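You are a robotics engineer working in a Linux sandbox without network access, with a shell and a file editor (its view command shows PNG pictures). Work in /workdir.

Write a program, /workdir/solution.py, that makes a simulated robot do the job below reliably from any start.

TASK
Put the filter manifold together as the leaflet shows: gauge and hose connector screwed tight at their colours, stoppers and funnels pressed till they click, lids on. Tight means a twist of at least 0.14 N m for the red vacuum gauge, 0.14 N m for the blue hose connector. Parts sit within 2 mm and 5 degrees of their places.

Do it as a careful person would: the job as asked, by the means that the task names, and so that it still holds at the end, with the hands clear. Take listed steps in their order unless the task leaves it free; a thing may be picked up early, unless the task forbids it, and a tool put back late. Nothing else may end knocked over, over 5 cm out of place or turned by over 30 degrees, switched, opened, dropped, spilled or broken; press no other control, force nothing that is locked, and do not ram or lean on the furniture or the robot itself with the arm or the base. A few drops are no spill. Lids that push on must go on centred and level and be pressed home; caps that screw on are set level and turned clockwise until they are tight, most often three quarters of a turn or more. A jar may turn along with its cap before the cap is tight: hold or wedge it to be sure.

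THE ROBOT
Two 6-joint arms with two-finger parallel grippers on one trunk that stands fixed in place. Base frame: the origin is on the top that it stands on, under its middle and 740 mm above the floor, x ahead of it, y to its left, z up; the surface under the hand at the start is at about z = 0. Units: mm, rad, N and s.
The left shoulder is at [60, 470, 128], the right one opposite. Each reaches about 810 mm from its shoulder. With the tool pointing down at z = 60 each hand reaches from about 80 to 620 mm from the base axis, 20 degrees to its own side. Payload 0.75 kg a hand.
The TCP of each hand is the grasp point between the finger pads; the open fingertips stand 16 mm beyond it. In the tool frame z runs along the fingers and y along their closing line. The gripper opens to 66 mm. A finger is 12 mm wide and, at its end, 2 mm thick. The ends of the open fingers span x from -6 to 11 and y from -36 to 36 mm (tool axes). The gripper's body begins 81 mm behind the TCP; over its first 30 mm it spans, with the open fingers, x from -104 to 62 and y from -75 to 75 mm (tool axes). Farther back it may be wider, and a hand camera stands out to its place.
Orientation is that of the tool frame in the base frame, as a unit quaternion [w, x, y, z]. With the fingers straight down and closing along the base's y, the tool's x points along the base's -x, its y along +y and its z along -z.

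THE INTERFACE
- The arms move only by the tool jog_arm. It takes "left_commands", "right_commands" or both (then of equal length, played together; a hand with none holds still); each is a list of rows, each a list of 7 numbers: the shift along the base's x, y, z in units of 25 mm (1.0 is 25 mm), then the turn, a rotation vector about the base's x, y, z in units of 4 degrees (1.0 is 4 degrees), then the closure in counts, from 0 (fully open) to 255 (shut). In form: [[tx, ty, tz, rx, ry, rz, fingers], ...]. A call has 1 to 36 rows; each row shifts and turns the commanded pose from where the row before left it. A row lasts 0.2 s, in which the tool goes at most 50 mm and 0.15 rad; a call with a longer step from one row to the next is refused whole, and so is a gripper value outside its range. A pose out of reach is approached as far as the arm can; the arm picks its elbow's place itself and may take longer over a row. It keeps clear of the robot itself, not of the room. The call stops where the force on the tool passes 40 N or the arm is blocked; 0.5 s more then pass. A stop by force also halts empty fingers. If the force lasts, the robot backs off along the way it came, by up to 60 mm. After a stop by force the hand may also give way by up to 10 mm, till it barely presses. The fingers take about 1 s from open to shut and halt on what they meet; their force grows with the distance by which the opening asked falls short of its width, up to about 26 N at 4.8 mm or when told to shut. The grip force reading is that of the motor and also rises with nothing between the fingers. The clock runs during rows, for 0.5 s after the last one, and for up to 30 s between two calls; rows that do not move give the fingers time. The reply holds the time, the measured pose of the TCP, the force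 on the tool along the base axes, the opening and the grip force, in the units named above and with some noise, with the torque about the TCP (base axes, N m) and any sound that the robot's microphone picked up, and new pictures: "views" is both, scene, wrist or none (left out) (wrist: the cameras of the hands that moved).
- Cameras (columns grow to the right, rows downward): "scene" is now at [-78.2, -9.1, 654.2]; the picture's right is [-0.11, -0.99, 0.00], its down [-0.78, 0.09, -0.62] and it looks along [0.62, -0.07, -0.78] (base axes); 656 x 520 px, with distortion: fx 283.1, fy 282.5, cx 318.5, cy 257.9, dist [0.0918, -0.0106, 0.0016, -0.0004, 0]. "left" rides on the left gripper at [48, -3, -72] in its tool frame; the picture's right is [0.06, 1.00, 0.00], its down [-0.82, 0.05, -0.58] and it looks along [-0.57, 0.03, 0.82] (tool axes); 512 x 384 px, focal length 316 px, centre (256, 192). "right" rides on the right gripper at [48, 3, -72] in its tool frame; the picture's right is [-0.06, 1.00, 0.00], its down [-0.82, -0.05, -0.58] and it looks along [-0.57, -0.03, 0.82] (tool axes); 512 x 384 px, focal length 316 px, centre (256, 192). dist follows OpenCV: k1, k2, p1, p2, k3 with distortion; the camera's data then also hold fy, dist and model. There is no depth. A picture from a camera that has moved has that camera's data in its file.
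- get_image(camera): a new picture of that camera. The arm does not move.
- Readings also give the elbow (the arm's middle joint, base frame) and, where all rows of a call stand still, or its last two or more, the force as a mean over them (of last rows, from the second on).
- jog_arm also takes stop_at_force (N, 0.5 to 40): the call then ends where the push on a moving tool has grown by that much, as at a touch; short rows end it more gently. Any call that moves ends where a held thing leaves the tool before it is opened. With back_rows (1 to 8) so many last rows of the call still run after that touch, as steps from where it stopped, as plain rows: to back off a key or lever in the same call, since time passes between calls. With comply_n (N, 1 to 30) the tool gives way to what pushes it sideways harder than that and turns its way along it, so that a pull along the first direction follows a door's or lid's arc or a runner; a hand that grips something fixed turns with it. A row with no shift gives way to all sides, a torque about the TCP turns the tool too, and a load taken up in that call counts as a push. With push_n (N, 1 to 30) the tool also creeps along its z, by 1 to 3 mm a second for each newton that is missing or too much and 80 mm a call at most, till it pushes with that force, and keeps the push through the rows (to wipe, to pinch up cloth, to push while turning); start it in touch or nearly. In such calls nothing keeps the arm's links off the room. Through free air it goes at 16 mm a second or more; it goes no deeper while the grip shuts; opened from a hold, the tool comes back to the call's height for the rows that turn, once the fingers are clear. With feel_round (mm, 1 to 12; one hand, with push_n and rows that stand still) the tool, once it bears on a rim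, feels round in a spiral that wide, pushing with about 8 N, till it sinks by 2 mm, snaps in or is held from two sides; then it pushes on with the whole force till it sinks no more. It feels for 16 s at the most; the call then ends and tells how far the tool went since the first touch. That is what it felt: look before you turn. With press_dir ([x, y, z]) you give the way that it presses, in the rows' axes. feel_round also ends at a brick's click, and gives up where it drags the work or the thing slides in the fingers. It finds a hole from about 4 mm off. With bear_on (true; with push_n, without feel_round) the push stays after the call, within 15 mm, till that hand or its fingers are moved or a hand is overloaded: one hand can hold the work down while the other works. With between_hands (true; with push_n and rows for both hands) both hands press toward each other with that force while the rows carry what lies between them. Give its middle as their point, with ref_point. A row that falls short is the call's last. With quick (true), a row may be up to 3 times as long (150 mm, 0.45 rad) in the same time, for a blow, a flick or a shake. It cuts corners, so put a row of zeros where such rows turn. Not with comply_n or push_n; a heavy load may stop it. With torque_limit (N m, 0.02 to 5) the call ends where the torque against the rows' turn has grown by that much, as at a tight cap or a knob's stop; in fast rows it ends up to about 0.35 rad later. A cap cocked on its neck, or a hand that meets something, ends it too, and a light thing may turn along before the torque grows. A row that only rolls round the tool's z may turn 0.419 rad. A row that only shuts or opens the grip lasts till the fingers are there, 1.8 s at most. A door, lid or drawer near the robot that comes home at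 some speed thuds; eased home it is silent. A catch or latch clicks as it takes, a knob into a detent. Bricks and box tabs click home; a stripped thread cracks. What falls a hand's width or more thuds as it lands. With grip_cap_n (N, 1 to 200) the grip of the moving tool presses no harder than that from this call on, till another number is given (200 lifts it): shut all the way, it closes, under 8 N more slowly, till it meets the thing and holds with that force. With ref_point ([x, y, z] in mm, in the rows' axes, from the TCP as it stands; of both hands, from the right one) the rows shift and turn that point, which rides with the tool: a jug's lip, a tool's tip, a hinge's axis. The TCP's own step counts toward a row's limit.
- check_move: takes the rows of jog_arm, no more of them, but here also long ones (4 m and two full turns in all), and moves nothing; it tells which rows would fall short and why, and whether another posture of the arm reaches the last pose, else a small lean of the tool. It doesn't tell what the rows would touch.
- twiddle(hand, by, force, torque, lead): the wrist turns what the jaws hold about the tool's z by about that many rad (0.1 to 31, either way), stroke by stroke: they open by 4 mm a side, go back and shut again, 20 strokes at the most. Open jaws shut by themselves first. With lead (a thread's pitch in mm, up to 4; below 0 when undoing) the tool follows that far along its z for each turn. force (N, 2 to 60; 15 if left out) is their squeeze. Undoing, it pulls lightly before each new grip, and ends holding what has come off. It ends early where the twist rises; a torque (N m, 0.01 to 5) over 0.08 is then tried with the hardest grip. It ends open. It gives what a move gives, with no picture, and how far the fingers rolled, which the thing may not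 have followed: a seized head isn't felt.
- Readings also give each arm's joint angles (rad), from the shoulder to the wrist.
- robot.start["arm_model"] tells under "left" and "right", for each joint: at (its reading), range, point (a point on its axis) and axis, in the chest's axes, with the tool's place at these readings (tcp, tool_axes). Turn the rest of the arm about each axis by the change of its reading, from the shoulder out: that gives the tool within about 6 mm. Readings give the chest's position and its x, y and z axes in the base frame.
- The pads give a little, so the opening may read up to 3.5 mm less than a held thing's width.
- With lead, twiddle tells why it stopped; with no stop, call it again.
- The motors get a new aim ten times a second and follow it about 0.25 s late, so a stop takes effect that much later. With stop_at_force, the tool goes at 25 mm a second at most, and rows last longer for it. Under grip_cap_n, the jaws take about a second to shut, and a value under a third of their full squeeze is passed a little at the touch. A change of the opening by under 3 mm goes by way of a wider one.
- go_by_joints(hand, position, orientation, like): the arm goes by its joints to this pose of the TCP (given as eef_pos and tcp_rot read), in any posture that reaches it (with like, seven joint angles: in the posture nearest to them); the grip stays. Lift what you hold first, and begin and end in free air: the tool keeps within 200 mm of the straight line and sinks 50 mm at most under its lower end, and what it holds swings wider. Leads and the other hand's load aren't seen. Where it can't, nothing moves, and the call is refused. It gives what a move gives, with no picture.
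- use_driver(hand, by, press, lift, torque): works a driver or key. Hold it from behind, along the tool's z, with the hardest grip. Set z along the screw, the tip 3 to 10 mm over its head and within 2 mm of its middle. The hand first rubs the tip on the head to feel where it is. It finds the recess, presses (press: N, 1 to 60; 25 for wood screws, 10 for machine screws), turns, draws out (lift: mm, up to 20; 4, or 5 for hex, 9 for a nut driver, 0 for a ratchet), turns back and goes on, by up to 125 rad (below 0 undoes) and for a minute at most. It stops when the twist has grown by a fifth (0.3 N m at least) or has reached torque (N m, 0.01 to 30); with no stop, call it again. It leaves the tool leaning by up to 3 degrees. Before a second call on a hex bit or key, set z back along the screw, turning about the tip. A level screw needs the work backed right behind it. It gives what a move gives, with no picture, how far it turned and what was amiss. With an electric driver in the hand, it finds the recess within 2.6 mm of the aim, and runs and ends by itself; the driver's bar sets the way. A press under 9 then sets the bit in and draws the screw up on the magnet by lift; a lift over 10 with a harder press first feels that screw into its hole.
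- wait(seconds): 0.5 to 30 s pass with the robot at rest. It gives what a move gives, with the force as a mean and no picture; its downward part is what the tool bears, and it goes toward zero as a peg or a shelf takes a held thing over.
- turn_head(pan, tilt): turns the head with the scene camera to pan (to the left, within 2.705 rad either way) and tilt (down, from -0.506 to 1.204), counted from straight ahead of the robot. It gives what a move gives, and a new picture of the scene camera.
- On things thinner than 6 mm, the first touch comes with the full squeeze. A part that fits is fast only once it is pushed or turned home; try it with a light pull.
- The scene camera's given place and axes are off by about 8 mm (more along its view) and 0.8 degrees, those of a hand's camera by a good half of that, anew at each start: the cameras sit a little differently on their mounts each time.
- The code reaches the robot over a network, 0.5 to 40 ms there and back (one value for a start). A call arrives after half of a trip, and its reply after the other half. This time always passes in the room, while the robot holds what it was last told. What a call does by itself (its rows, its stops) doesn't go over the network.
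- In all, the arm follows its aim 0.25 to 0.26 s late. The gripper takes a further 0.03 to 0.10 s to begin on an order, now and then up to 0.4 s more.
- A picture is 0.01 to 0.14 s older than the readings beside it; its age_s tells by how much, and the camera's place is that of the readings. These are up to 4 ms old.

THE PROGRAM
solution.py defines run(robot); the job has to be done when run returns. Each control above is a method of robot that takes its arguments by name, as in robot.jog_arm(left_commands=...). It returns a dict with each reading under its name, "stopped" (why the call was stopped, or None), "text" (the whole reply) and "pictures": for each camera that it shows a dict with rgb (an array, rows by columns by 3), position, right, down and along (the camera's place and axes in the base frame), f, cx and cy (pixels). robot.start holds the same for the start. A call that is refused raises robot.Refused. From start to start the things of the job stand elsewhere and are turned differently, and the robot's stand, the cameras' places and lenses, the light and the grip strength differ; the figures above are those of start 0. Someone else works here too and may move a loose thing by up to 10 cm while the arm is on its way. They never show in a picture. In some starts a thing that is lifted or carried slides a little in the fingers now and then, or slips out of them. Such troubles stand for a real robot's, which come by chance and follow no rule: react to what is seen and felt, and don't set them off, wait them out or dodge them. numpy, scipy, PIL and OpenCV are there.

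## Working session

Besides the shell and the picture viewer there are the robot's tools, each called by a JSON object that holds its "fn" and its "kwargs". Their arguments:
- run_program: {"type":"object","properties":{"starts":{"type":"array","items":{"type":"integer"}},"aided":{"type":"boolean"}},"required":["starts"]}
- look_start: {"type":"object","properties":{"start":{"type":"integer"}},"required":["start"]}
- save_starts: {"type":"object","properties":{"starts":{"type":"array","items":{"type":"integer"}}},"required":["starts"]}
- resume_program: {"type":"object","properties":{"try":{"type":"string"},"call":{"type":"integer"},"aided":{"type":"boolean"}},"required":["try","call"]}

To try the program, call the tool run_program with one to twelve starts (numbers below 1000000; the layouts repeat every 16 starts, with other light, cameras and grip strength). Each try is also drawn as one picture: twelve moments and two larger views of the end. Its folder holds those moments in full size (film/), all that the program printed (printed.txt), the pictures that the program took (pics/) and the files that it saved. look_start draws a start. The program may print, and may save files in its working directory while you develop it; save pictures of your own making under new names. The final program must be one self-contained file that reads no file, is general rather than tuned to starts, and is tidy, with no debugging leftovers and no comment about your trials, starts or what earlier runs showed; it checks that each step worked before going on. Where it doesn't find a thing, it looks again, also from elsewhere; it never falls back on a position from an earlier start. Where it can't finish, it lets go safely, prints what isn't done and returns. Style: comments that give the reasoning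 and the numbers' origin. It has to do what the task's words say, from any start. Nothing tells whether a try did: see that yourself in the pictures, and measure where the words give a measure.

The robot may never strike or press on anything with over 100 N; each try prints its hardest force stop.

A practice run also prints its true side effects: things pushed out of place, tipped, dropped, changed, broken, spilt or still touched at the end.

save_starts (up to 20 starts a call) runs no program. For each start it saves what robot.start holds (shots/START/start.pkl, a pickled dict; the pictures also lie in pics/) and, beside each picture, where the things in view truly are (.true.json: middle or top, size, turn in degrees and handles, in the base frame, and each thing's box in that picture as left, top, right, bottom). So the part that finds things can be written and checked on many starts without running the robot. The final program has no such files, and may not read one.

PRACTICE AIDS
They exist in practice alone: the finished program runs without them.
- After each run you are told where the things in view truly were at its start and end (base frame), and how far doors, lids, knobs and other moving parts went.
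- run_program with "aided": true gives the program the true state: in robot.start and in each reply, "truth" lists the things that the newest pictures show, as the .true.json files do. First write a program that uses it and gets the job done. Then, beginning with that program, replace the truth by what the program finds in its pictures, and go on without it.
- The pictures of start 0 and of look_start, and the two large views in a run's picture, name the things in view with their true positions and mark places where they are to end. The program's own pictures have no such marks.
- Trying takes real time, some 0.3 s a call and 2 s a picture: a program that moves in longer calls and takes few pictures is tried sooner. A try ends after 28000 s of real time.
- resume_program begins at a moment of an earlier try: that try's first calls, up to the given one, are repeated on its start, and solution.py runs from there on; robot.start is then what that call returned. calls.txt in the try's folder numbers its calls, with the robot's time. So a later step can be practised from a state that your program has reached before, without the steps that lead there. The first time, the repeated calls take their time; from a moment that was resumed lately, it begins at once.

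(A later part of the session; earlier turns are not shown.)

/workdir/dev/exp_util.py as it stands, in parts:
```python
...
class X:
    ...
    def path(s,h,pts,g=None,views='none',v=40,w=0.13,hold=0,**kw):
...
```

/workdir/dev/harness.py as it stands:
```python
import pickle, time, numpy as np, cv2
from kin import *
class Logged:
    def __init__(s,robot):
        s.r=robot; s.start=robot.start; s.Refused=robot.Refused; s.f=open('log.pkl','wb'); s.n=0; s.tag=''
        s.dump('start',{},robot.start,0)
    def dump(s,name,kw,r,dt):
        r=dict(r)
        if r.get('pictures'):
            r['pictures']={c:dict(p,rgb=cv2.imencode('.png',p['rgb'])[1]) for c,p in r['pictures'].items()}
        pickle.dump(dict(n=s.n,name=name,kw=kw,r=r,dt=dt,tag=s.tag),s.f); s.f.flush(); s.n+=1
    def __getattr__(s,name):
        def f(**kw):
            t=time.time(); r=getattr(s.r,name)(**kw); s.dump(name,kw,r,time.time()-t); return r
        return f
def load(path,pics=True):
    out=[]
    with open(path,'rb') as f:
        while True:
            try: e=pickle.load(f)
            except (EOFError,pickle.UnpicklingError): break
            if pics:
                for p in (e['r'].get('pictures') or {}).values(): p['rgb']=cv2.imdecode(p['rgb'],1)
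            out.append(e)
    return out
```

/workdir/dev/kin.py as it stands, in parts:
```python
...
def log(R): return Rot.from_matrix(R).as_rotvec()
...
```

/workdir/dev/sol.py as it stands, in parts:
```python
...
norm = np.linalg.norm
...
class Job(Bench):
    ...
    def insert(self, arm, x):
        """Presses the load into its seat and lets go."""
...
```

```bash
cd /workdir; cat dev/ck.py dev/show.py dev/build.py dev/devtail.py; grep -n "examine\|TROUBLE\|pick \|STEP" runs/020_start88/notes.txt | cut -c1-200 | head -90
```

```text
import sys,pickle; sys.path.insert(0,'/workdir/dev')
from sol import *
from harness import load
np.set_printoptions(precision=1,suppress=True,linewidth=200)
class U(pickle.Unpickler):
    def persistent_load(s,p): return None if p in('robot','pic') else SHAPES[p[6:]]
def job(run,n):
    j=U(open(f'/workdir/runs/{run}/ck_{n}.pkl','rb')).load()
    for k,v in dict(other_hand=[],goal=None,shunned=[],strayed=False,bare=np.zeros(TABLE.shape[:2])).items(): j.__dict__.setdefault(k,v)
    return j
def with_head(j,run,n):
    L=load(f'/workdir/runs/{run}/log.pkl',pics=False)
    H=[e for e in L if e['name']=='turn_head' and e['kw']['pan']==0]; e=min(H,key=lambda e:abs(e['n']-n))
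    pic=dict(e['r']['pictures']['scene']); pic['rgb']=cv2.imdecode(pic['rgb'],1)
    class R:
        def turn_head(s,**k): return dict(pictures=dict(scene=pic))
    j.robot=R(); j.busy=None; j.head_view(*GLANCES[0]); return j
def views(run):
    out=[]
    with open(f'/workdir/runs/{run}/views.pkl','rb') as f:
        while True:
            try: out.append(U(f).load())
            except EOFError: return out
import sys, cv2, numpy as np
sys.path.insert(0,'/workdir/dev')
from harness import load
# show.py out cols scale crop(x0,y0,x1,y1|-) run:n[,n..][:cam] ...   wrist pictures are turned by 180 deg
out,cols,sc,crop=sys.argv[1],int(sys.argv[2]),float(sys.argv[3]),sys.argv[4]
ims=[]
for a in sys.argv[5:]:
    a=a.split(':'); L=load(f'/workdir/runs/{a[0]}/log.pkl',pics=False); ns=[]
    for t in a[1].split(','):
        if '-' in t: i,j=t.split('-'); ns+=range(int(i),int(j)+1)
        else: ns.append(int(t))
    for e in L:
        if e['n'] in ns:
            for c,p in (e['r'].get('pictures') or {}).items():
                if len(a)>2 and c!=a[2]: continue
                im=cv2.imdecode(p['rgb'],1)[...,::-1]
                if c!='scene': im=im[::-1,::-1]
                if crop!='-': x0,y0,x1,y1=map(int,crop.split(',')); im=im[y0:y1,x0:x1]
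                im=cv2.resize(np.ascontiguousarray(im),None,fx=sc,fy=sc,interpolation=cv2.INTER_CUBIC if sc>1 else cv2.INTER_AREA)
                if ims and im.shape!=ims[0].shape: im=cv2.resize(im,ims[0].shape[1::-1],interpolation=cv2.INTER_AREA)
                cv2.putText(im,f"{a[0][4:]}:{e['n']}{c[0]} {e['tag'][:28]}",(3,13),0,0.42,(0,255,255),1); ims.append(im)
while len(ims)%cols: ims.append(np.zeros_like(ims[0]))
cv2.imwrite(out,np.vstack([np.hstack(ims[i:i+cols]) for i in range(0,len(ims),cols)]))
"""build.py: dev/sol.py only | build.py final | build.py dev [testfile]"""
import ast,glob,sys
src=''.join(open(f).read() for f in sorted(glob.glob('/workdir/dev/src/*.py')))
def stripped(src):
    drop=set()
    for n in ast.walk(ast.parse(src)):
        if isinstance(n,ast.Expr) and isinstance(n.value,ast.Call) and getattr(n.value.func,'id','')=='note': drop|=set(range(n.lineno,n.end_lineno+1))
    out=''.join(l for i,l in enumerate(src.splitlines(True),1) if i not in drop); ast.parse(out); assert 'note(' not in out and 'DEG' not in out
    return out
PRE="__name__='sol'\nimport os,sys; os.environ['OMP_NUM_THREADS']=os.environ['OPENBLAS_NUM_THREADS']='1'; sys.path.insert(0,'/workdir/dev')\n"
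open('/workdir/dev/sol.py','w').write(src+"\n\nDEG=np.array([1,1,1,57.3,57.3,57.3])\ndef note(*a): pass\n")
if len(sys.argv)>1:
    if sys.argv[1]=='final': open('/workdir/solution.py','w').write(stripped(src))
    else:
        opts=dict(a.split('=') for a in sys.argv[2:])
        extra=open(f'/workdir/dev/{opts["test"]}.py').read() if 'test' in opts else ''
        extra+="\nRESUME=%r\n"%('/workdir/runs/%s/ck_%s.pkl'%tuple(opts['resume'].split(':')) if 'resume' in opts else None)
        open('/workdir/solution.py','w').write(PRE+src+"\n\n"+extra+"\n\n"+open('/workdir/dev/devtail.py').read())
import time,pickle,types,copy,traceback
from harness import Logged
np.set_printoptions(precision=1,suppress=True,linewidth=200)
_m=types.ModuleType(__name__); _m.__dict__.update(globals()); sys.modules[__name__]=_m
DEG=np.array([1,1,1,57.3,57.3,57.3]); LOG=open('notes.txt','w'); RB=[None]; JOB=[None]
class P(pickle.Pickler):
    def persistent_id(s,o):
        if o is RB[0]: return 'robot'
        if isinstance(o,dict) and 'rgb' in o: return 'pic'
        for k,v in SHAPES.items():
            if o is v: return 'shape '+k
class U(pickle.Unpickler):
    def persistent_load(s,p): return RB[0] if p=='robot' else None if p=='pic' else SHAPES[p[6:]]
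def note(*a):
    if a and a[0]=='VIEW':
        v=a[1]; P(VIEWS).dump(dict(n=RB[0].n-1,pose=v.pose,hidden=np.packbits(v.hidden),rest=a[2:])); VIEWS.flush(); return
    if a and a[0] in ('STEP','TRY'):
        with open('ck_%d.pkl'%(RB[0].n-1),'wb') as f: P(f).dump(JOB[0])
    print(RB[0].n-1,*a,file=LOG,flush=True)
VIEWS=open('views.pkl','wb')
_run=run; _Job=Job; _init=Job.__init__
def _new_init(s,robot):
    if RESUME:
        s.__dict__.update(other_hand=[],goal=None,shunned=[],strayed=False,bare=np.zeros(TABLE.shape[:2]))
        s.__dict__.update(U(open(RESUME,'rb')).load().__dict__)
        for a in s.arms: a.reply=dict(a.reply,pictures={})
        s.begin=lambda: None
    else: _init(s,robot)
    JOB[0]=s
Job.__init__=_new_init
P.reducer_override=lambda s,o: (str,('',)) if isinstance(o,types.LambdaType) and o.__name__=='<lambda>' else NotImplemented
def run(robot):
    RB[0]=Logged(robot); t=time.process_time()
    if RESUME: RB[0].n=int(RESUME.split('ck_')[1][:-4])+1
    try: _run(RB[0])
    except Exception: print(''.join(traceback.format_exc().splitlines(True)[-9:])); note(traceback.format_exc())
    finally: note('END cpu %.0f'%(time.process_time()-t))
36:21 STEP gauge -138.3 clock 79.0
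41:25 examine ['connector', 'stopper'] [195.  93.  20.] score 0.86 ('stopper', array([196.,  92.,   0.]), 0)
44:27 examine ['connector', 'stopper'] [255. 264.  20.] score 0.83 ('stopper', array([253., 260.,   5.]), 0)
47:29 examine ['connector', 'stopper'] [231. 345.  20.] score 0.86 ('stopper', array([239., 344.,   2.]), 15)
50:31 examine ['connector'] [258. 477.  20.] score 0.17 ('connector', array([261., 480.,   0.]), 18)
54:34 examine ['funnel'] [ 498. -201.   40.] score 0.73 ('funnel', array([ 466., -197.,    2.]), 6)
57:36 examine ['lid'] [ 369. -261.   22.] score 0.87 ('lid', array([ 368., -259.,    5.]), 0)
60:38 examine ['connector'] [ 279. -435.   20.] score 0.78 ('connector', array([ 281., -431.,    3.]), 1)
63:40 examine ['lid'] [ 369. -351.   22.] score 0.88 ('lid', array([ 367., -348.,   22.]), 177)
66:42 examine ['gauge'] [ 288. -309.   30.] score 0.84 ('gauge', array([ 295., -312.,    8.]), 1)
69:44 examine ['lid'] [ 369. -441.   22.] score 0.87 ('lid', array([ 367., -436.,    4.]), 0)
72:46 examine ['funnel'] [ 570. -336.   40.] score 0.82 ('funnel', array([ 590., -346.,   -2.]), 0)
75:48 examine ['funnel'] [ 471. -474.   40.] score 0.75 ('funnel', array([ 483., -482.,    1.]), 8)
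78:50 examine ['base', 'frit'] [462. -87.  30.] score 0.81 ('base', array([441., -85.,   1.]), 0)
81:52 examine ['base', 'frit'] [ 747. -582.   30.] score 0.47 ('base', array([ 686., -572.,   -1.]), 51)
84:54 examine ['base', 'frit'] [ 747. -420.   30.] score 0.49 ('base', array([ 700., -414.,  -14.]), 51)
87:56 examine ['base', 'frit'] [ 747. -627.   30.] score 0.43 ('base', array([ 696., -637.,   -9.]), 55)
90:58 examine ['base', 'frit'] [ 747. -477.   30.] score 0.50 ('base', array([ 699., -461.,  -14.]), 51)
94:61 examine ['frit'] [363. 195.  30.] score 0.91 ('frit', array([370., 195.,  12.]), 0)
97:63 examine ['frit'] [363. 282.  30.] score 0.93 ('frit', array([369., 282.,  11.]), 0)
100:65 examine ['frit'] [363. 369.  30.] score 0.93 ('frit', array([370., 370.,  11.]), 0)
102:65 pick gauge right tilt 30
158:142 STEP connector 138.3 clock 526.0
161:142 pick connector right tilt 0
218:219 STEP stopper 82.8 clock 729.0
221:219 pick stopper right tilt 10
252:244 STEP stopper 0.0 clock 764.9
255:244 pick stopper left tilt 10
292:275 STEP stopper -82.8 clock 816.1
295:275 pick stopper left tilt 0
327:301 STEP base -82.8 clock 856.9
330:301 pick base right tilt 20
377:342 STEP base 0.0 clock 923.9
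435:344 TROUBLE base 0.0 Trouble('no way to grip a base')
439:347 examine ['base'] [453. 423.  30.] score 0.78 ('base', array([432., 402.,   6.]), 1)
441:347 pick base left tilt 20
477:377 STEP base 82.8 clock 1009.1
523:379 pick base right tilt 90
526:380 TROUBLE base 82.8 Trouble('the base is not where it was')
531:388 examine ['base'] [474. 243.  30.] score 0.83 ('base', array([445., 232.,   7.]), 0)
533:388 pick base left tilt 30
575:424 STEP frit 82.8 clock 1120.0
578:424 pick frit left tilt 30
610:451 STEP frit 0.0 clock 1179.9
613:451 pick frit left tilt 10
646:478 STEP frit -82.8 clock 1224.3
649:478 pick frit left tilt 0
684:507 STEP funnel -82.8 clock 1262.9
687:507 pick funnel right tilt 20
726:538 STEP funnel 0.0 clock 1324.9
729:538 pick funnel right tilt 10
761:564 STEP funnel 82.8 clock 1367.4
764:564 pick funnel right tilt 0
795:589 STEP lid -82.8 clock 1406.6
798:589 pick lid right tilt 30
832:618 STEP lid 0.0 clock 1464.6
835:618 pick lid right tilt 10
869:646 STEP lid 82.8 clock 1511.2
872:646 pick lid right tilt 180
882:656 pick lid left tilt 0
889:667 TROUBLE lid 82.8 Trouble('the fingers missed the lid')
893:672 pick lid left tilt 0
897:677 TROUBLE lid 82.8 Trouble('the lid is not where it was')
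901:682 pick lid left tilt 0
903:686 TROUBLE lid 82.8 Trouble('no way to grip the lid')
918:706 pick lid left tilt 180
929:719 pick lid right tilt 0
936:730 TROUBLE lid 82.8 Trouble('the fingers missed the lid')
940:735 pick lid right tilt 0
947:746 TROUBLE lid 82.8 Trouble('the fingers missed the lid')
951:751 pick lid right tilt 0
958:762 TROUBLE lid 82.8 Trouble('the fingers missed the lid')
971:781 pick lid left tilt 180
981:791 pick lid right tilt 0
988:802 TROUBLE lid 82.8 Trouble('the fingers missed the lid')
992:807 pick lid right tilt 0
999:818 TROUBLE lid 82.8 Trouble('the fingers missed the lid')
1003:823 pick lid right tilt 0
1010:834 TROUBLE lid 82.8 Trouble('the fingers missed the lid')
1024:853 pick lid left tilt 180
1034:863 pick lid right tilt 0
1041:874 TROUBLE lid 82.8 Trouble('the fingers missed the lid')
1045:879 pick lid right tilt 0
1052:890 TROUBLE lid 82.8 Trouble('the fingers missed the lid')
1056:895 pick lid right tilt 0
1063:906 TROUBLE lid 82.8 Trouble('the fingers missed the lid')
```

```bash
cd /workdir; cat dev/brief.py | head -40; sed -n '/^21 STEP/,/STEP connector/p' runs/020_start86/notes.txt | cut -c1-170 | head -120
```

```text
import sys,re,glob,os
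sys.path.insert(0,'/workdir/dev')
from harness import load
for d in sorted(glob.glob('/workdir/runs/%s_*'%sys.argv[1]),key=lambda s:int(s.split('start')[1])):
    T=open(d+'/notes.txt').read().splitlines(); L=load(d+'/log.pkl',pics=False)
    ex=[l for l in T if ' examine ' in l]
    print('==',os.path.basename(d),'calls',L[-1]['n'],'clock %.0f'%L[-1]['r']['clock'],'examined',len(ex),T[-1][-12:],'heard',' '.join('%d%s'%(e['n'],e['r']['heard']) for e in L if e['r'].get('heard') and e['r']['heard']!='snap'))
    out=[]
    for l in T:
        w=l.split()
        if len(w)<2: continue
        if w[1]=='STEP': out.append('|%s %s'%(w[0],w[2][:4]))
        elif w[1]=='pick': out.append(w[3][0]+w[5])
        elif w[1]=='screw': out.append('S'+w[3][0]+w[5])
        elif w[1]=='TROUBLE': out.append('!%s:%s'%(w[0],re.sub(r'^\w+\(.(the )?','',' '.join(w[4:]))[:46].rstrip("')\"")))
        elif w[1]=='travel' and float(w[-1])<-3: out.append('spare%s@%s'%(w[-1],w[0]))
    print(' '.join(out))
21 STEP gauge -138.3 clock 76.9
21 TRY
21   travel right height 125 spare 109
23   travel left height 125 spare 85
24   travel left height 0 spare 41
25 examine ['connector', 'stopper'] [180.  81.  20.] score 0.80 ('stopper', array([181.,  78.,  -0.]), 0)
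25   travel left height 125 spare 57
26   travel left height 0 spare 106
27 examine ['connector', 'stopper'] [279. 216.  20.] score 0.75 ('stopper', array([272., 209.,   7.]), 0)
27   travel left height 125 spare 78
28   travel right height 125 spare 94
29   travel right height 0 spare 93
30 examine ['lid'] [ 372. -261.   22.] score 0.86 ('lid', array([ 368., -257.,    6.]), 0)
30   travel right height 125 spare 53
31   travel right height 0 spare 53
32 examine ['connector', 'stopper'] [ 285. -354.   20.] score 0.67 ('connector', array([ 286., -364.,   18.]), 89)
32   travel right height 0 spare 61
33   travel right height 0 spare 67
34 examine ['lid'] [ 369. -351.   22.] score 0.86 ('lid', array([ 368., -345.,    6.]), 1)
34   travel right height 125 spare 69
35   travel right height 0 spare 97
36 examine ['funnel'] [ 495. -372.   40.] score 0.72 ('funnel', array([ 456., -345.,    6.]), 1)
36   travel right height 125 spare 28
37   travel right height 0 spare 83
38 examine ['gauge'] [ 279. -216.   30.] score 0.84 ('gauge', array([ 290., -219.,    7.]), 1)
38   travel right height 125 spare 8
39   travel right height 0 spare 3
40 examine ['funnel'] [ 603. -297.   40.] score 0.68 ('funnel', array([ 626., -304.,    0.]), 0)
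40   travel right height 125 spare 31
41   travel right height 0 spare 30
42 examine ['stopper'] [ 255. -591.   20.] score 0.11 ('stopper', array([ 256., -605.,   17.]), 82)
42   travel right height 125 spare 41
43   travel right height 0 spare 65
44 examine ['lid'] [ 396. -486.   22.] score 0.86 ('lid', array([ 389., -474.,    6.]), 1)
44   travel right height 125 spare 42
45   travel right height 0 spare 29
46 examine ['funnel'] [ 606. -405.   40.] score 0.75 ('funnel', array([ 633., -413.,    0.]), 0)
46   travel right height 125 spare 18
47   travel right height 0 spare 26
48 examine ['stopper'] [ 612. -594.   20.] score 0.09 ('stopper', array([ 611., -585.,   -5.]), 1)
48   travel right height 125 spare 51
49   travel left height 125 spare 41
50   travel left height 0 spare 45
51 examine ['stopper'] [264. 342.  20.] score 0.74 ('stopper', array([271., 342.,   8.]), 1)
51   travel left height 125 spare 62
52   travel left height 0 spare 88
53 examine ['base', 'frit'] [375. 198.  30.] score 0.87 ('frit', array([381., 198.,  13.]), 1)
53   travel left height 125 spare 88
54   travel left height 0 spare 89
55 examine ['base', 'frit'] [372. 285.  30.] score 0.84 ('frit', array([378., 286.,  13.]), 1)
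55   travel left height 125 spare 87
56   travel left height 0 spare 87
57 examine ['base', 'frit'] [369. 372.  30.] score 0.86 ('frit', array([375., 374.,  14.]), 1)
57   travel left height 125 spare 24
58   travel left height 0 spare 27
59 examine ['base'] [198. 303.  30.] score 0.70 ('base', array([196., 294.,   2.]), 0)
59   travel left height 125 spare 43
60   travel left height 0 spare 103
61 examine ['base'] [522. 438.  30.] score 0.70 ('base', array([500., 417.,   7.]), 0)
61   travel left height 0 spare 58
62   travel left height 0 spare 59
63 examine ['base'] [510. 351.  30.] score 0.72 ('base', array([493., 336.,   8.]), 0)
63 plan direct 1.2 ('right', array([ 290., -219.,    7.]), 20)
63 pick gauge right tilt 20
63   travel left height 125 spare 65
64   travel right height 125 spare 9
65   part gauge q 0.10 n 141 colour 0.00 [-0.7 -7.8  0.1 -4.4 -0.8  0. ] at [ 289.  -227.2    7.4]
65 TROUBLE gauge -138.3 Trouble('the gauge is not where it was')
69 TRY
69   travel right height 125 spare 72
71   travel right height 125 spare 74
72   travel right height 0 spare 71
73 examine ['gauge'] [ 306. -258.   30.] score 0.68 ('gauge', array([ 325., -269.,   29.]), 92)
73 plan direct 4.9 ('right', array([ 325., -269.,   29.]), -40)
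73 pick gauge right tilt -40
73   travel right height 130 spare 1
74   part gauge q 0.86 n 131 colour 1.00 [-0.7  0.4 -1.8  0.3  2.2  0.2] at [ 324.4 -268.2   27.5]
75   part gauge q 0.86 n 155 colour 1.00 [ 0.   0.2  0.4  0.1 -0.5 -0. ] at [ 324.4 -268.    27.9]
78   closed in [ 0.4 -0.8 -0.7 -0.2 -0.1 -1.5] [ 2.1  7.2 -2.9]
80   gripped 40.2
81   load ['0.91', '0.90'] mid [ 4.1  0.  10.4] slid [-0.5  0.   1. ] axis [ 35.9   0.6 -44.7] w 40.2
81 TRY
81   travel right height 170 spare 16
83   load ['0.60', '0.92'] mid [ 2.6  0.1 14.4] slid [-1.5  0.   4. ] axis [ 35.1  -0.  -45.3] w 40.2
83   manifold q 0.67 n 137 [-0.7 -0.4  0.2 -0.2  0.1  0.1] [336.3 -67.3]
84   load ['0.92', '0.92'] mid [ 2.7  0.1 14.4] slid [ 0.   0.1 -0. ] axis [ 35.1   0.  -45.3] w 40.2
84   manifold q 0.60 n 143 [-0.6 -0.4 -0.1 -0.2  0.   0.1] [336.2 -67.4]
84     lower [ 0.2 -2.1 29.7  0.2  0.4 -1.1] [-0.2  1.1  1.9] []
85     lower [ 0.9 -0.6 22.4 -0.2 -0.   0.1] [1.5 0.3 2.4] []
86     lower [-0.3 -0.9 18.1 -0.1  0.  -0.1] [0.7 0.9 2.9] []
87     lower [-0.5  0.1 14.9 -0.2 -0.  -0.1] [-0.1  0.1  3.2] []
88     lower [-0.4  1.  11.8  0.2  0.1 -0.1] [0.4 1.7 2.8] []
89     lower [ 0.9 -0.6 10.7  0.3  0.1 -0. ] [0.3 0.9 2.8] []
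90     lower [ 0.7 -0.3  7.9  0.2  0.2 -0.3] [ 0.4 -0.9  2.6] []
91     lower [ 0.6  0.   6.5 -0.1 -0.2 -0.3] [-3.  -3.8  4.2] []
92     lower [ 0.8 -0.   6.4 -0.  -0.3 -0.3] [-3.7 -2.2 11.4] []
93     ease [ 0.9 -0.   6.4 -0.  -0.3  0.1] [-5.5 -3.5  6.7] []
96   released [] 0
96 TRY
96   travel right height 0 spare 10
98   manifold q 0.67 n 180 [-0.6  0.2 -0.2  0.1  0.2 -0. ] [335.6 -67.4]
98 inspect gauge -138.3 ['0.83', '0.84'] colour 1.00 [array([-0.2, -0.3,  4.7]), array([-0.1, -0.3,  4.9])] ['0.2', '0.2']
98 check 0 0
98 screw gauge right tilt 7 cost 2.8
98   travel right height 0 spare 6
99   manifold q 0.76 n 76 [-0.7  0.4  0.4  0.2  0.2  0. ] [335.2 -67.9]
103   closed in [-0.1 -0.2 -1.8 -0.1 -0.  -0.2] [1.  1.4 2.1]
104   manifold q 0.69 n 172 [ 0.  -0.5  0.5 -0.2 -0.1 -0. ] [335.4 -67.8]
105   stroke 0 [ 0.6 -0.2  0.4 -0.1 -0.  -0.1] [-11.4 -11.   -2.2]
108     turned to -0.45 twist -0.05 [ -0.7   0.9   0.4  -0.   -0.5 -69.5] [ -9.4 -11.1  -5.9] 40.6 stopped in row 5 (right hand): the torque grew by the amount asked; the
109     tighten q6 -0.438 twist 0.08 40.3 []
110     tighten q6 -0.421 twist 0.11 40.3 []
111     tighten q6 -0.394 twist 0.12 40.3 []
112     tighten q6 -0.363 twist 0.11 40.3 []
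113     tighten q6 -0.340 twist 0.12 40.3 []
114     tighten q6 -0.314 twist 0.09 40.3 []
115     tighten q6 -0.290 twist 0.14 40.3 []
116     tighten q6 -0.262 twist 0.08 40.3 []
117     tighten q6 -0.237 twist 0.04 40.3 []
118     tighten q6 -0.213 twist 0.08 40.3 []
```

```bash
cd /workdir; cat > dev/slide.py <<'E'
import sys,glob; sys.path.insert(0,'/workdir/dev')
from harness import load
import numpy as np
for run in sys.argv[1:]:
    L=load(f'/workdir/runs/{run}/log.pkl',pics=False); last=None; out=[]
    for e in L:
        for t in e['r'].get('truth') or []:
            if 'manifold' in t['name']:
                p=np.array(t.get('centre',t.get('middle'))[:2]); 
                if last is None or np.linalg.norm(p-last)>1.5: out.append('%d(%.0f,%.0f %s)'%(e['n'],*p,t.get('turn',t.get('yaw','')))); last=p
    print(run,' '.join(out))
E
python dev/slide.py 020_start86 020_start87 020_start92; python dev/brief.py 020 | grep -A1 "start86\|start87\|start92"
```

```text
020_start86 0(336,-68 -173.0) 214(336,-70 -174.0) 221(336,-72 -175.0) 235(335,-76 -176.0) 242(334,-79 -177.0) 249(333,-82 -178.0) 256(332,-85 -180.0) 263(331,-89 179.0) 270(329,-92 178.0) 331(329,-94 178.0) 350(328,-96 179.0) 361(328,-98 180.0)
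020_start87 0(336,-61 18.0) 126(336,-64 19.0) 193(337,-66 18.0) 221(337,-68 17.0) 242(337,-71 17.0) 256(337,-73 16.0)
020_start92 0(323,-79 -88.0) 126(321,-79 -88.0) 237(319,-79 -88.0)
== 020_start86 calls 865 clock 1822 examined 20  END cpu 114 heard 65thud 729pop 731pop 755pop 757pop
|21 gaug r20 !65:gauge is not where it was r-40 Sr7 |283 conn r-50 Sr0 |384 stop r10 |410 stop l-30 |435 stop l20 |462 base l20 |496 base l30 |531 base l40 |565 frit l20 |588 frit l30 |613 frit l40 |643 funn r0 |671 funn r10 |697 funn r-20 spare-7@706 !738:funnel misses its seat !760:funnel misses its seat |779 lid r0 |807 lid r0 |834 lid r10
== 020_start87 calls 698 clock 1556 examined 18  END cpu 101 heard 
|21 gaug r-30 Sr0 |137 conn r20 Sr11 |272 stop l30 |299 stop l-20 |325 stop l20 |357 base l20 |399 base l-30 |430 base l30 |459 frit l20 |483 frit l20 |508 frit l30 |532 funn r0 |556 funn r0 |583 funn r20 |612 lid r20 |640 lid r10 |670 lid r0
--
== 020_start92 calls 678 clock 1496 examined 21  END cpu 109 heard 465pop
|21 gaug r20 !71:gauge is not where it was r180 l0 Sl0 |171 conn r0 Sr0 |254 stop r30 |284 stop l20 |311 stop l0 |338 base r30 |365 base l20 |401 base l10 |434 frit l40 |467 frit l20 |495 frit l10 |516 funn r10 |554 funn r0 |580 funn r0 |604 lid r20 |627 lid r0 |654 lid r0
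```

```bash
cd /workdir; sed -n '/^98 screw/,/STEP connector/p' runs/020_start86/notes.txt | grep -v "manifold" | cut -c1-150 | awk '/tighten/{printf "%s ", $6; next}{print}' | head -90; cat dev/src/40_arm.py
```

```text
98 screw gauge right tilt 7 cost 2.8
98   travel right height 0 spare 6
103   closed in [-0.1 -0.2 -1.8 -0.1 -0.  -0.2] [1.  1.4 2.1]
105   stroke 0 [ 0.6 -0.2  0.4 -0.1 -0.  -0.1] [-11.4 -11.   -2.2]
108     turned to -0.45 twist -0.05 [ -0.7   0.9   0.4  -0.   -0.5 -69.5] [ -9.4 -11.1  -5.9] 40.6 stopped in row 5 (right hand): the torque grew by t
0.08 0.11 0.12 0.11 0.12 0.09 0.14 0.08 0.04 0.08 122   stroke 1 [-0.4  0.5 -2.7 -0.4 -0.  -1.2] [0.1 0.1 3.2]
125     turned to -0.60 twist -0.11 [ -1.2   1.7  -1.7  -0.1   0.  -77.7] [-10.9 -10.7  -6.3] 40.3 stopped in row 5 (right hand): the torque grew by t
0.07 0.09 0.14 0.11 0.12 0.05 0.12 0.13 0.13 0.03 139   stroke 2 [-0.8 -0.8 -0.1  0.  -0.2 -0.6] [0.6 0.4 1.1]
142     turned to -0.67 twist -0.07 [ -2.    0.1  -0.   -0.3  -0.2 -82. ] [-11.5 -10.9  -4. ] 40.1 stopped in row 2 (right hand): the torque grew by t
0.04 0.09 0.10 0.11 0.15 0.12 0.08 0.15 0.12 0.05 156   stroke 3 [-0.5  0.2 -0.9 -0.2  0.2 -0.9] [-7.8 -8.  -1.8]
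159     turned to -0.55 twist -0.07 [ -1.4   1.2  -0.9   0.3   0.1 -74.8] [-10.2 -10.   -7.9] 40.9 stopped in row 5 (right hand): the torque grew by t
0.08 0.11 0.07 0.07 0.14 0.15 0.16 0.14 0.06 0.10 173   stroke 4 [ 0.3  0.2 -1.8 -0.3 -0.1 -0.2] [0.7 0.5 2.7]
176     turned to -0.57 twist -0.08 [ -1.2   1.7  -0.8   0.1  -0.1 -76.3] [-11.3 -10.   -7.5] 40.7 stopped in row 4 (right hand): the torque grew by t
0.09 0.13 0.04 0.13 0.07 0.14 0.14 0.09 0.11 0.13 190   stroke 5 [ 0.7 -1.  -2.6 -0.4 -0.  -0.2] [-1.5 -0.4  1.5]
193     turned to 0.81 twist -0.07 [ 0.3 -0.8 -1.3  1.5  0.2 -0.1] [3.6 2.7 0.8] 40.3 None []
197   stroke 6 [ 1.   0.3  0.2 -0.1 -0.4 -0.1] [-10.9 -10.7  -2.8]
200     turned to 0.81 twist -0.01 [ 0.6 -0.4  0.2  1.   0.2 -0.5] [-5.4 -7.6 -4.4] 40.5 None []
204   stroke 7 [ 1.5 -0.8  0.1 -0.2 -0.4 -0.3] [-12.3 -11.4  -3.1]
207     turned to 0.81 twist -0.01 [ 0.4  1.7 -0.7  1.1 -0.4 -0.1] [-11.2 -12.6  -7.4] 40.3 None []
211   stroke 8 [ 1.1 -2.1 -0.8 -0.5 -0.2 -0.1] [-12.3 -10.8  -2.9]
214     turned to 0.82 twist -0.03 [-1.1  1.2 -0.8  1.  -0.2  0.2] [-10.3 -12.   -8.6] 40.8 None []
218   stroke 9 [ 1.7 -1.  -0.8 -0.2 -0.4 -0.5] [-6.2 -4.2 -0.3]
221     turned to 0.81 twist -0.00 [ 0.   2.9 -0.6  1.2 -0.3  0.1] [-1.3 -3.9 -3.6] 40.8 None []
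225   stroke 10 [ 1.4 -1.3 -1.  -0.5 -0.4 -0.1] [0.8 0.8 2.5]
228     turned to 0.82 twist 0.01 [-0.4  3.4 -0.7  0.4 -0.2  0.1] [ -8.4 -10.2  -8.6] 40.8 None []
232   stroke 11 [ 2.4 -3.7 -0.1 -0.8 -0.7 -0.3] [-7.  -7.4  0.2]
235     turned to 0.81 twist 0.01 [-1.   4.6  0.2  0.3 -0.6  0.1] [ -7.6 -12.1  -8.6] 40.6 None []
239   stroke 12 [ 3.5 -2.4 -1.3 -0.8 -0.9 -0.2] [-11.3 -10.7  -2.5]
242     turned to 0.82 twist -0.02 [ 0.3  5.8 -1.6  0.6 -1.3  0.7] [-3.9 -8.1 -4.1] 40.6 None []
246   stroke 13 [ 0.6  0.5 -0.7 -0.2 -0.1 -0.2] [-10.9  -8.7  -2.4]
249     turned to 0.82 twist -0.02 [ 1.5  4.6 -0.7  0.5 -0.2  0.2] [-0.9 -3.9 -6.2] 40.6 None []
253   stroke 14 [ 2.8 -3.2  0.  -0.8 -0.8 -0.1] [-11. -10.  -3.]
256     turned to 0.82 twist -0.04 [ 0.1  5.8 -0.4  0.1 -0.5  0.4] [-3.  -9.9 -6.9] 40.4 None []
260   stroke 15 [ 3.4 -3.2 -0.2 -0.9 -1.  -0.5] [-9.9 -8.6 -1.1]
263     turned to 0.82 twist -0.01 [ 0.3  8.5  0.1  0.4 -1.3  0.5] [ -5.9 -12.4  -4.1] 40.4 None []
267   stroke 16 [ 8.   5.4 -4.  -0.7 -1.3 -0.1] [-3.4 -4.  -0.4]
270     turned to -0.66 twist -0.10 [  2.3  17.9  -3.7  -1.1   0.  -79.2] [-12.7 -11.3  -6.2] 40.2 stopped in row 3 (right hand): the torque grew by t
0.18 0.23 0.23 0.24 0.22 0.30 281 TRY
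281   travel right height 0 spare 15
282   travel right height 0 spare 32
283 inspect gauge -138.3 ['0.80', '0.82'] colour 1.00 [array([-0. ,  0. ,  0.6]), array([0. , 0.2, 0.7])] ['0.6', '0.6']
283 check 0 0
283 STEP connector 138.3 clock 696.6
# ---------------------------------------------------------------- the arms

# Link lengths, from robot.start["arm_model"]. The upper arm stands BEND off its joint's zero.
UPPER_ARM, BEND, FOREARM, HAND = 305.94, 0.1974, 300.0, 199.7
OPEN = 66.0
# Joint ranges with some room to spare. The wrist stays bent one way, clear of where its two rolls line up.
LOWEST = np.array([-2.9, -1.7, 0.15, -2.6, 0.3, -2.9])
HIGHEST = np.array([2.9, 1.15, 3.0, 2.6, 2.12, 2.9])
# Friction keeps a joint behind its command by about this, rising and falling; refined as the arm moves.
TRAIL = np.array([[2.5, 10, 3, 3, 2, 3], [-2.5, -10, -11, -2, -4, -3]]) * 1e-3
# Sag and friction of the shoulder grow with the weight's lever, here in lengths of the upper arm.
SAG = np.outer((-0.014, -0.030), (0, 1, 0, 0, 0, 0))
# The joints' stiffness in N mm per rad, from the lag and the force when the fingers press on the table.
STIFFNESS = np.array([60, 240, 230, 20, 85, 10]) * 1e3
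# In a fine move these errors count alike: sideways, height, tilt, and roll, which round parts hardly mind.
CARE = np.array([0.2, 0.2, 1.5, 0.01, 0.01, 0.06])
PADS = (TIP_X, 0, 10)                             # where the fingers hold things, in the tool frame


class Jolt(Exception):
    """A move did not run to its end."""


class Arm:
    """One arm: its true pose as far as it is known, and moves that allow for the joints' friction."""

    def __init__(self, robot, side, sounds):
        self.robot, self.side, self.sounds = robot, side, sounds
        self.sign = 1 if side == "left" else -1
        self.mirror = np.diag([1.0, -self.sign, 1, 1])       # the left arm mirrors the right one
        self.shoulder = np.array([60.0, 470 * self.sign, 128])
        # What the calibration finds: the joints' zero errors, the stand's pose, the camera's pose on the hand.
        self.offsets, self.stand = np.zeros(6), pose(self.shoulder)
        self.read(robot.start)
        self.mount = inv(self.read_pose) @ camera_pose(robot.start["pictures"][side])
        self.aim, self.heading, self.trail = self.q.copy(), np.zeros(6), TRAIL.copy()
        self.closure = 0

    def read(self, reply):
        self.reply = reply
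        self.q = np.delete(reply[self.side + "_joint angles"], 2)        # the third reading is no joint
        self.read_pose = pose(reply[self.side + "_eef_pos"], from_quaternion(reply[self.side + "_tcp_rot"]))
        self.width = reply[self.side + "_width"]
        self.sounds += str(reply.get("heard", "")).replace(",", " ").split()
        self.force = np.array(reply.get(self.side + "_mean force", reply[self.side + "_ft_force"]))
        self.twist = -self.read_pose[:3, 2] @ reply[self.side + "_torque"]      # against a clockwise turn

    def chain(self, q, stand):
        """The tool's pose, the joints' axes and a point on each axis."""
        waist = rot(0, 0, q[0])
        elbow = waist @ [np.sin(q[1] + BEND), 0, np.cos(q[1] + BEND)] * UPPER_ARM
        fore = waist @ rot(0, q[1] + q[2], 0)
        wrist = elbow + fore[:, 2] * FOREARM
        rolled = fore @ rot(0, 0, q[3])
        R = rolled @ rot(0, q[4], 0) @ rot(0, 0, q[5])
        axes = np.array([UP, waist[:, 1], waist[:, 1], fore[:, 2], rolled[:, 1], R[:, 2]])
        frame = stand @ self.mirror
        return (frame @ pose(wrist + R[:, 2] * HAND, R) @ self.mirror, -self.sign * axes @ frame[:3, :3].T,
                apply(frame, [0 * UP, 0 * UP, elbow, wrist, wrist, wrist]))

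    def nominal(self, q):
        return self.chain(q, pose(self.shoulder))[0]

    def true(self, q):
        return self.chain(q + self.offsets, self.stand)

    def tool(self):
        """The tool's true pose. The pose reading is finer than the joint readings, so it is the one corrected."""
        return self.true(self.q)[0] @ inv(self.nominal(self.q)) @ self.read_pose

    def jacobian(self, q, point):
        _, axes, points = self.true(q)
        return np.c_[cross(axes, point - points), axes].T

    def solve(self, T):
        """The joint readings at which the tool truly has this pose, or None."""
        T = self.mirror @ inv(self.stand) @ T @ self.mirror
        wrist = T[:3, 3] - T[:3, 2] * HAND
        d = norm(wrist)
        if not 170 < d < UPPER_ARM + FOREARM - 6:
            return None
        slope = np.arctan2(norm(wrist[:2]), wrist[2])
        upper = slope - np.arccos((UPPER_ARM ** 2 + d * d - FOREARM ** 2) / (2 * UPPER_ARM * d)) - BEND
        fore = slope + np.arccos((FOREARM ** 2 + d * d - UPPER_ARM ** 2) / (2 * FOREARM * d))
        waist = np.arctan2(wrist[1], wrist[0])
        W = rot(0, -fore, 0) @ rot(0, 0, -waist) @ T[:3, :3]
        q = np.array([waist, upper, fore - upper, np.arctan2(W[1, 2], W[0, 2]), np.arccos(W[2, 2].clip(-1, 1)),
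                      np.arctan2(W[2, 1], -W[2, 0])]) - self.offsets
        return q if (q > LOWEST).all() and (q < HIGHEST).all() else None

    def line(self, A, B):
        """Joint readings along the straight way from pose A to pose B, or None."""
        d = gap(B, A)
        count = int(max(norm(d[:3]) / 20, norm(d[3:]) / 0.1)) + 1
        qs = [self.solve(nudge(A, d * (k + 1) / count)) for k in range(count)]
        if all(q is not None for q in qs) and abs(np.diff(qs, axis=0)).max(initial=0) < 0.5:
            return qs

    def send(self, aims, speed=40.0, rest=0, **options):
        """Commands these joint values in turn, at up to `speed` mm a row, and rests for some rows."""
        rows = []
        for aim in aims:
            for count in itertools.count(1):
                poses = [self.nominal(q) for q in np.linspace(self.aim, aim, count + 1)]
                steps = [gap(B, A) for A, B in zip(poses, poses[1:])]
                if all(norm(d[:3]) <= speed and norm(d[3:]) <= 0.14 for d in steps):
                    break
            rows += [[*map(float, np.r_[d[:3] / 25, d[3:] / rad(4)]), self.closure] for d in steps]
            self.aim = np.array(aim)
        rows += [[0] * 6 + [self.closure]] * rest
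        while rows:
            extra = {name: value for name, value in options.items() if name != "views" or len(rows) <= 36}
            self.read(self.robot.jog_arm(**{self.side + "_commands": rows[:36]}, **extra))
            rows = rows[36:]
            if self.reply["stopped"] or "out of reach" in self.reply["text"]:
                self.aim, self.heading = self.q.copy(), np.zeros(6)      # the robot now commands what it measures
                raise Jolt(self.reply["stopped"] or "out of reach")

    def trails(self, q):
        return self.trail + SAG * (np.sin([q[1] + BEND, q[1] + q[2], q[1] + q[2] + q[4]]) @ (1, 0.55, 0.2))

    def move(self, qs, **options):
        """Goes through these joint readings. A joint that turns round or goes far is led by its trail."""
        lead, last, turned, aims = self.aim - self.q, self.q, self.q, []
        for q in qs:
            way = np.sign(q - last) * (abs(q - last) > 5e-4)             # less is within the readings' step
            reverses = (way != 0) & (way != self.heading)
            turned, self.heading = np.where(reverses, last, turned), np.where(reverses, way, self.heading)
            lead = np.where(reverses | (abs(q - turned) > 0.03), np.where(self.heading > 0, *self.trails(q)), lead)
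            last = np.where(way != 0, q, last)
            aims.append(last + lead)
        self.send(aims, **options)
        for row, expected, way in zip(self.trail, self.trails(self.q), (1, -1)):
            ran = (self.heading == way) & ((self.q - turned) * way > 0.02)
            row += 0.25 * ran * (self.aim - self.q - expected).clip(-0.01, 0.01)

    def glide(self, T, **options):
        qs = self.line(self.tool(), T)
        if qs is None:
            raise Jolt("no straight way")
        self.move(qs, **options)

    def miss(self, T, point):
        """What a point of the tool lacks of pose T, and how it follows the joints."""
        tool = self.tool()
        return gap(T @ pose(point), tool @ pose(point)), self.jacobian(self.q, apply(tool, point))

    def creep(self, T, point=PADS, **options):
        """A fine move toward pose T, in which one point of the tool matters most.

        The shoulder sticks over 15 mm at the tool when it turns round, and the elbow over 5 mm. So
        they rather stand still, and the wrist takes up the error with a slight tilt.
        """
        miss, J = self.miss(T, point)
        miss, J = miss / CARE, J / CARE[:, None]
        steps = [np.linalg.lstsq(J * (1, a, b, 1, 1, 1), miss, rcond=None)[0] for a in (1, 0) for b in (1, 0)]
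        step = min(steps, key=lambda d: norm(J @ d - miss) ** 2 + (d * self.heading < -5e-4) @ (0, 3, 2, 0, 0, 0))
        self.move([self.q + step], **{"speed": 8, "rest": 1, **options})

    def lean(self, T, force, point=PADS, **options):
        """Presses straight down by so much harder, and steers sideways toward pose T so as not to bend the work.

        A command that merely lies deeper would push sideways as well, since the joints give unequally.
        """
        miss, J = self.miss(T, point)
        steer = np.linalg.solve(J, miss * (0.6, 0.6, 0, 0.4, 0.4, 0))
        self.send([self.aim + steer - force * J[2] / STIFFNESS], **{"speed": 5, "rest": 2, **options})

    def slacken(self, **options):
        """Commands the middle of each joint's play, so that the hand neither drifts nor pushes."""
        self.heading = np.zeros(6)
        self.send([self.q + self.trails(self.q).mean(0)], **{"speed": 5, "rest": 1, **options})

    def anchor(self):
        """Rows only shift the command; this sets it outright, so that it is known. For free air."""
        aim = self.q + self.trails(self.q).mean(0)
        T = self.nominal(aim)
        self.read(self.robot.go_by_joints(hand=self.side, position=T[:3, 3].tolist(), orientation=to_quaternion(T[:3, :3]),
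                                          like=np.insert(self.q, 2, 0).tolist()))
        self.aim, self.heading = aim, np.zeros(6)

    def spread(self, opening):
        """Sets the opening that the next rows ask for."""
        self.closure = int(round(255 * (1 - min(opening, OPEN) / OPEN)))

    def grip(self, opening):
        self.spread(opening)
        self.send([], rest=3)
        self.send([], rest=1)                     # the gripper may be up to half a second late

    def view(self):
        """What the hand's camera shows now, with the fingers blanked out."""
        if self.side not in (self.reply.get("pictures") or {}):
            self.read(self.robot.get_image(camera=self.side))
        tool = self.tool()
        view = View(self.reply["pictures"][self.side], tool @ self.mount)
        view.hidden = view.shadow(moved(fingers(self.width), tool), 5)
        return view


# ---------------------------------------------------------------- calibration

class Calibration:
    """A Kalman filter over the errors of both arms and the head camera, and over the manifold's pose.

    Each arm has 18 numbers: joint zeros, camera mount and stand. Then come six for the head camera
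    and six for the manifold, which serves as the calibration target.
    """
    FIRST = dict(left=0, right=18)
    HEAD, PLACE = np.s_[36:42], np.s_[42:48]
    FLAT = np.array([1, 1, 0.02, 0.02, 0.02, 1])                 # the manifold stands flat on the table

    def __init__(self, arms):
        self.arms, self.head, self.manifold = arms, pose(), None
        arm = [.025, .01, .01, .05, .025, .04] + [5, 5, 6] + [.01] * 3 + [1, 1, 2.5, .006, .006, .001]
        self.cov = np.diag(np.array(arm * 2 + [8, 8, 12] + [.014] * 3 + [1] * 6) ** 2)

    def put_manifold(self, T, shift, turn):
        self.manifold = flattened(T)
        self.cov[self.PLACE], self.cov[:, self.PLACE] = 0, 0
        self.unsettle(shift, turn)

    def unsettle(self, shift, turn):
        """The manifold is light, so it may have slid whenever it was touched."""
        self.cov[self.PLACE, self.PLACE] += doubt(shift * self.FLAT[:3], turn * self.FLAT[3:])

    def effect(self, view, point, arm=None, rides=False):
        """How each error seems to move a thing at `point`, which stands still or rides with the hand."""
        J = np.zeros((6, 48))
        camera = -lever(point - view.pose[:3, 3])
        if arm is None:
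            J[:, self.HEAD] = camera @ np.kron(np.eye(2), (view.pose @ inv(self.head))[:3, :3])
            return J
        i = self.FIRST[arm.side]
        J[:, i + 6:i + 12] = camera @ np.kron(np.eye(2), arm.tool()[:3, :3])
        if not rides:
            J[:, i:i + 6], J[:, i + 12:i + 18] = -arm.jacobian(arm.q, point), -lever(point - arm.shoulder)
        return J

    def measure(self, view, model, T, J, noise, least, hidden=None):
        """Fits a model that is expected at T and, if the fit is good, learns from where it shows."""
        cov = J @ self.cov @ J.T
        cov = cov + np.diag(cov.diagonal()) * 0.05 ** 2 + noise      # J itself is off by some 5 %
        fit = view.fit(model, T, cov, hidden)
        if fit.quality < least:
            return None
        gain = self.cov @ J.T @ np.linalg.inv(cov)
        d = gain @ gap(fit.pose, T)
        self.cov = self.cov - gain @ (cov - fit.cov) @ gain.T
        for arm in self.arms:
            joints, mount, stand = d[self.FIRST[arm.side]:][:18].reshape(3, 6)
            arm.offsets, arm.mount, arm.stand = arm.offsets + joints, nudge(arm.mount, mount), nudge(arm.stand, stand)
        self.head = nudge(self.head, d[self.HEAD])
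        if self.manifold is not None:
            self.manifold = nudge(self.manifold, d[self.PLACE])
        return fit

    def see_fingers(self, arm):
        view, tool = arm.view(), arm.tool()
        bows = view.shadow(moved(fingers(arm.width)[1::2], tool), 12)        # only the wedges are exact
        return self.measure(view, fingers(arm.width)[::2], tool, self.effect(view, tool[:3, 3], arm, True),
                            doubt(0.2, 0.003), 0.85, bows)

    def see_manifold(self, view, model, arm=None):
        """Returns the manifold's pose as it seems from this view, which is what counts for a hand near by."""
        J = self.effect(view, self.manifold[:3, 3], arm)
        J[:, self.PLACE] = np.eye(6)
        # What no calibration explains: 0.5 mm and 0.15 degrees at the hand.
        noise = doubt(0.5, 0.003, view.pose[:3, 3] - self.manifold[:3, 3])
        return self.measure(view, model, self.manifold, J, noise, 0.5)
```

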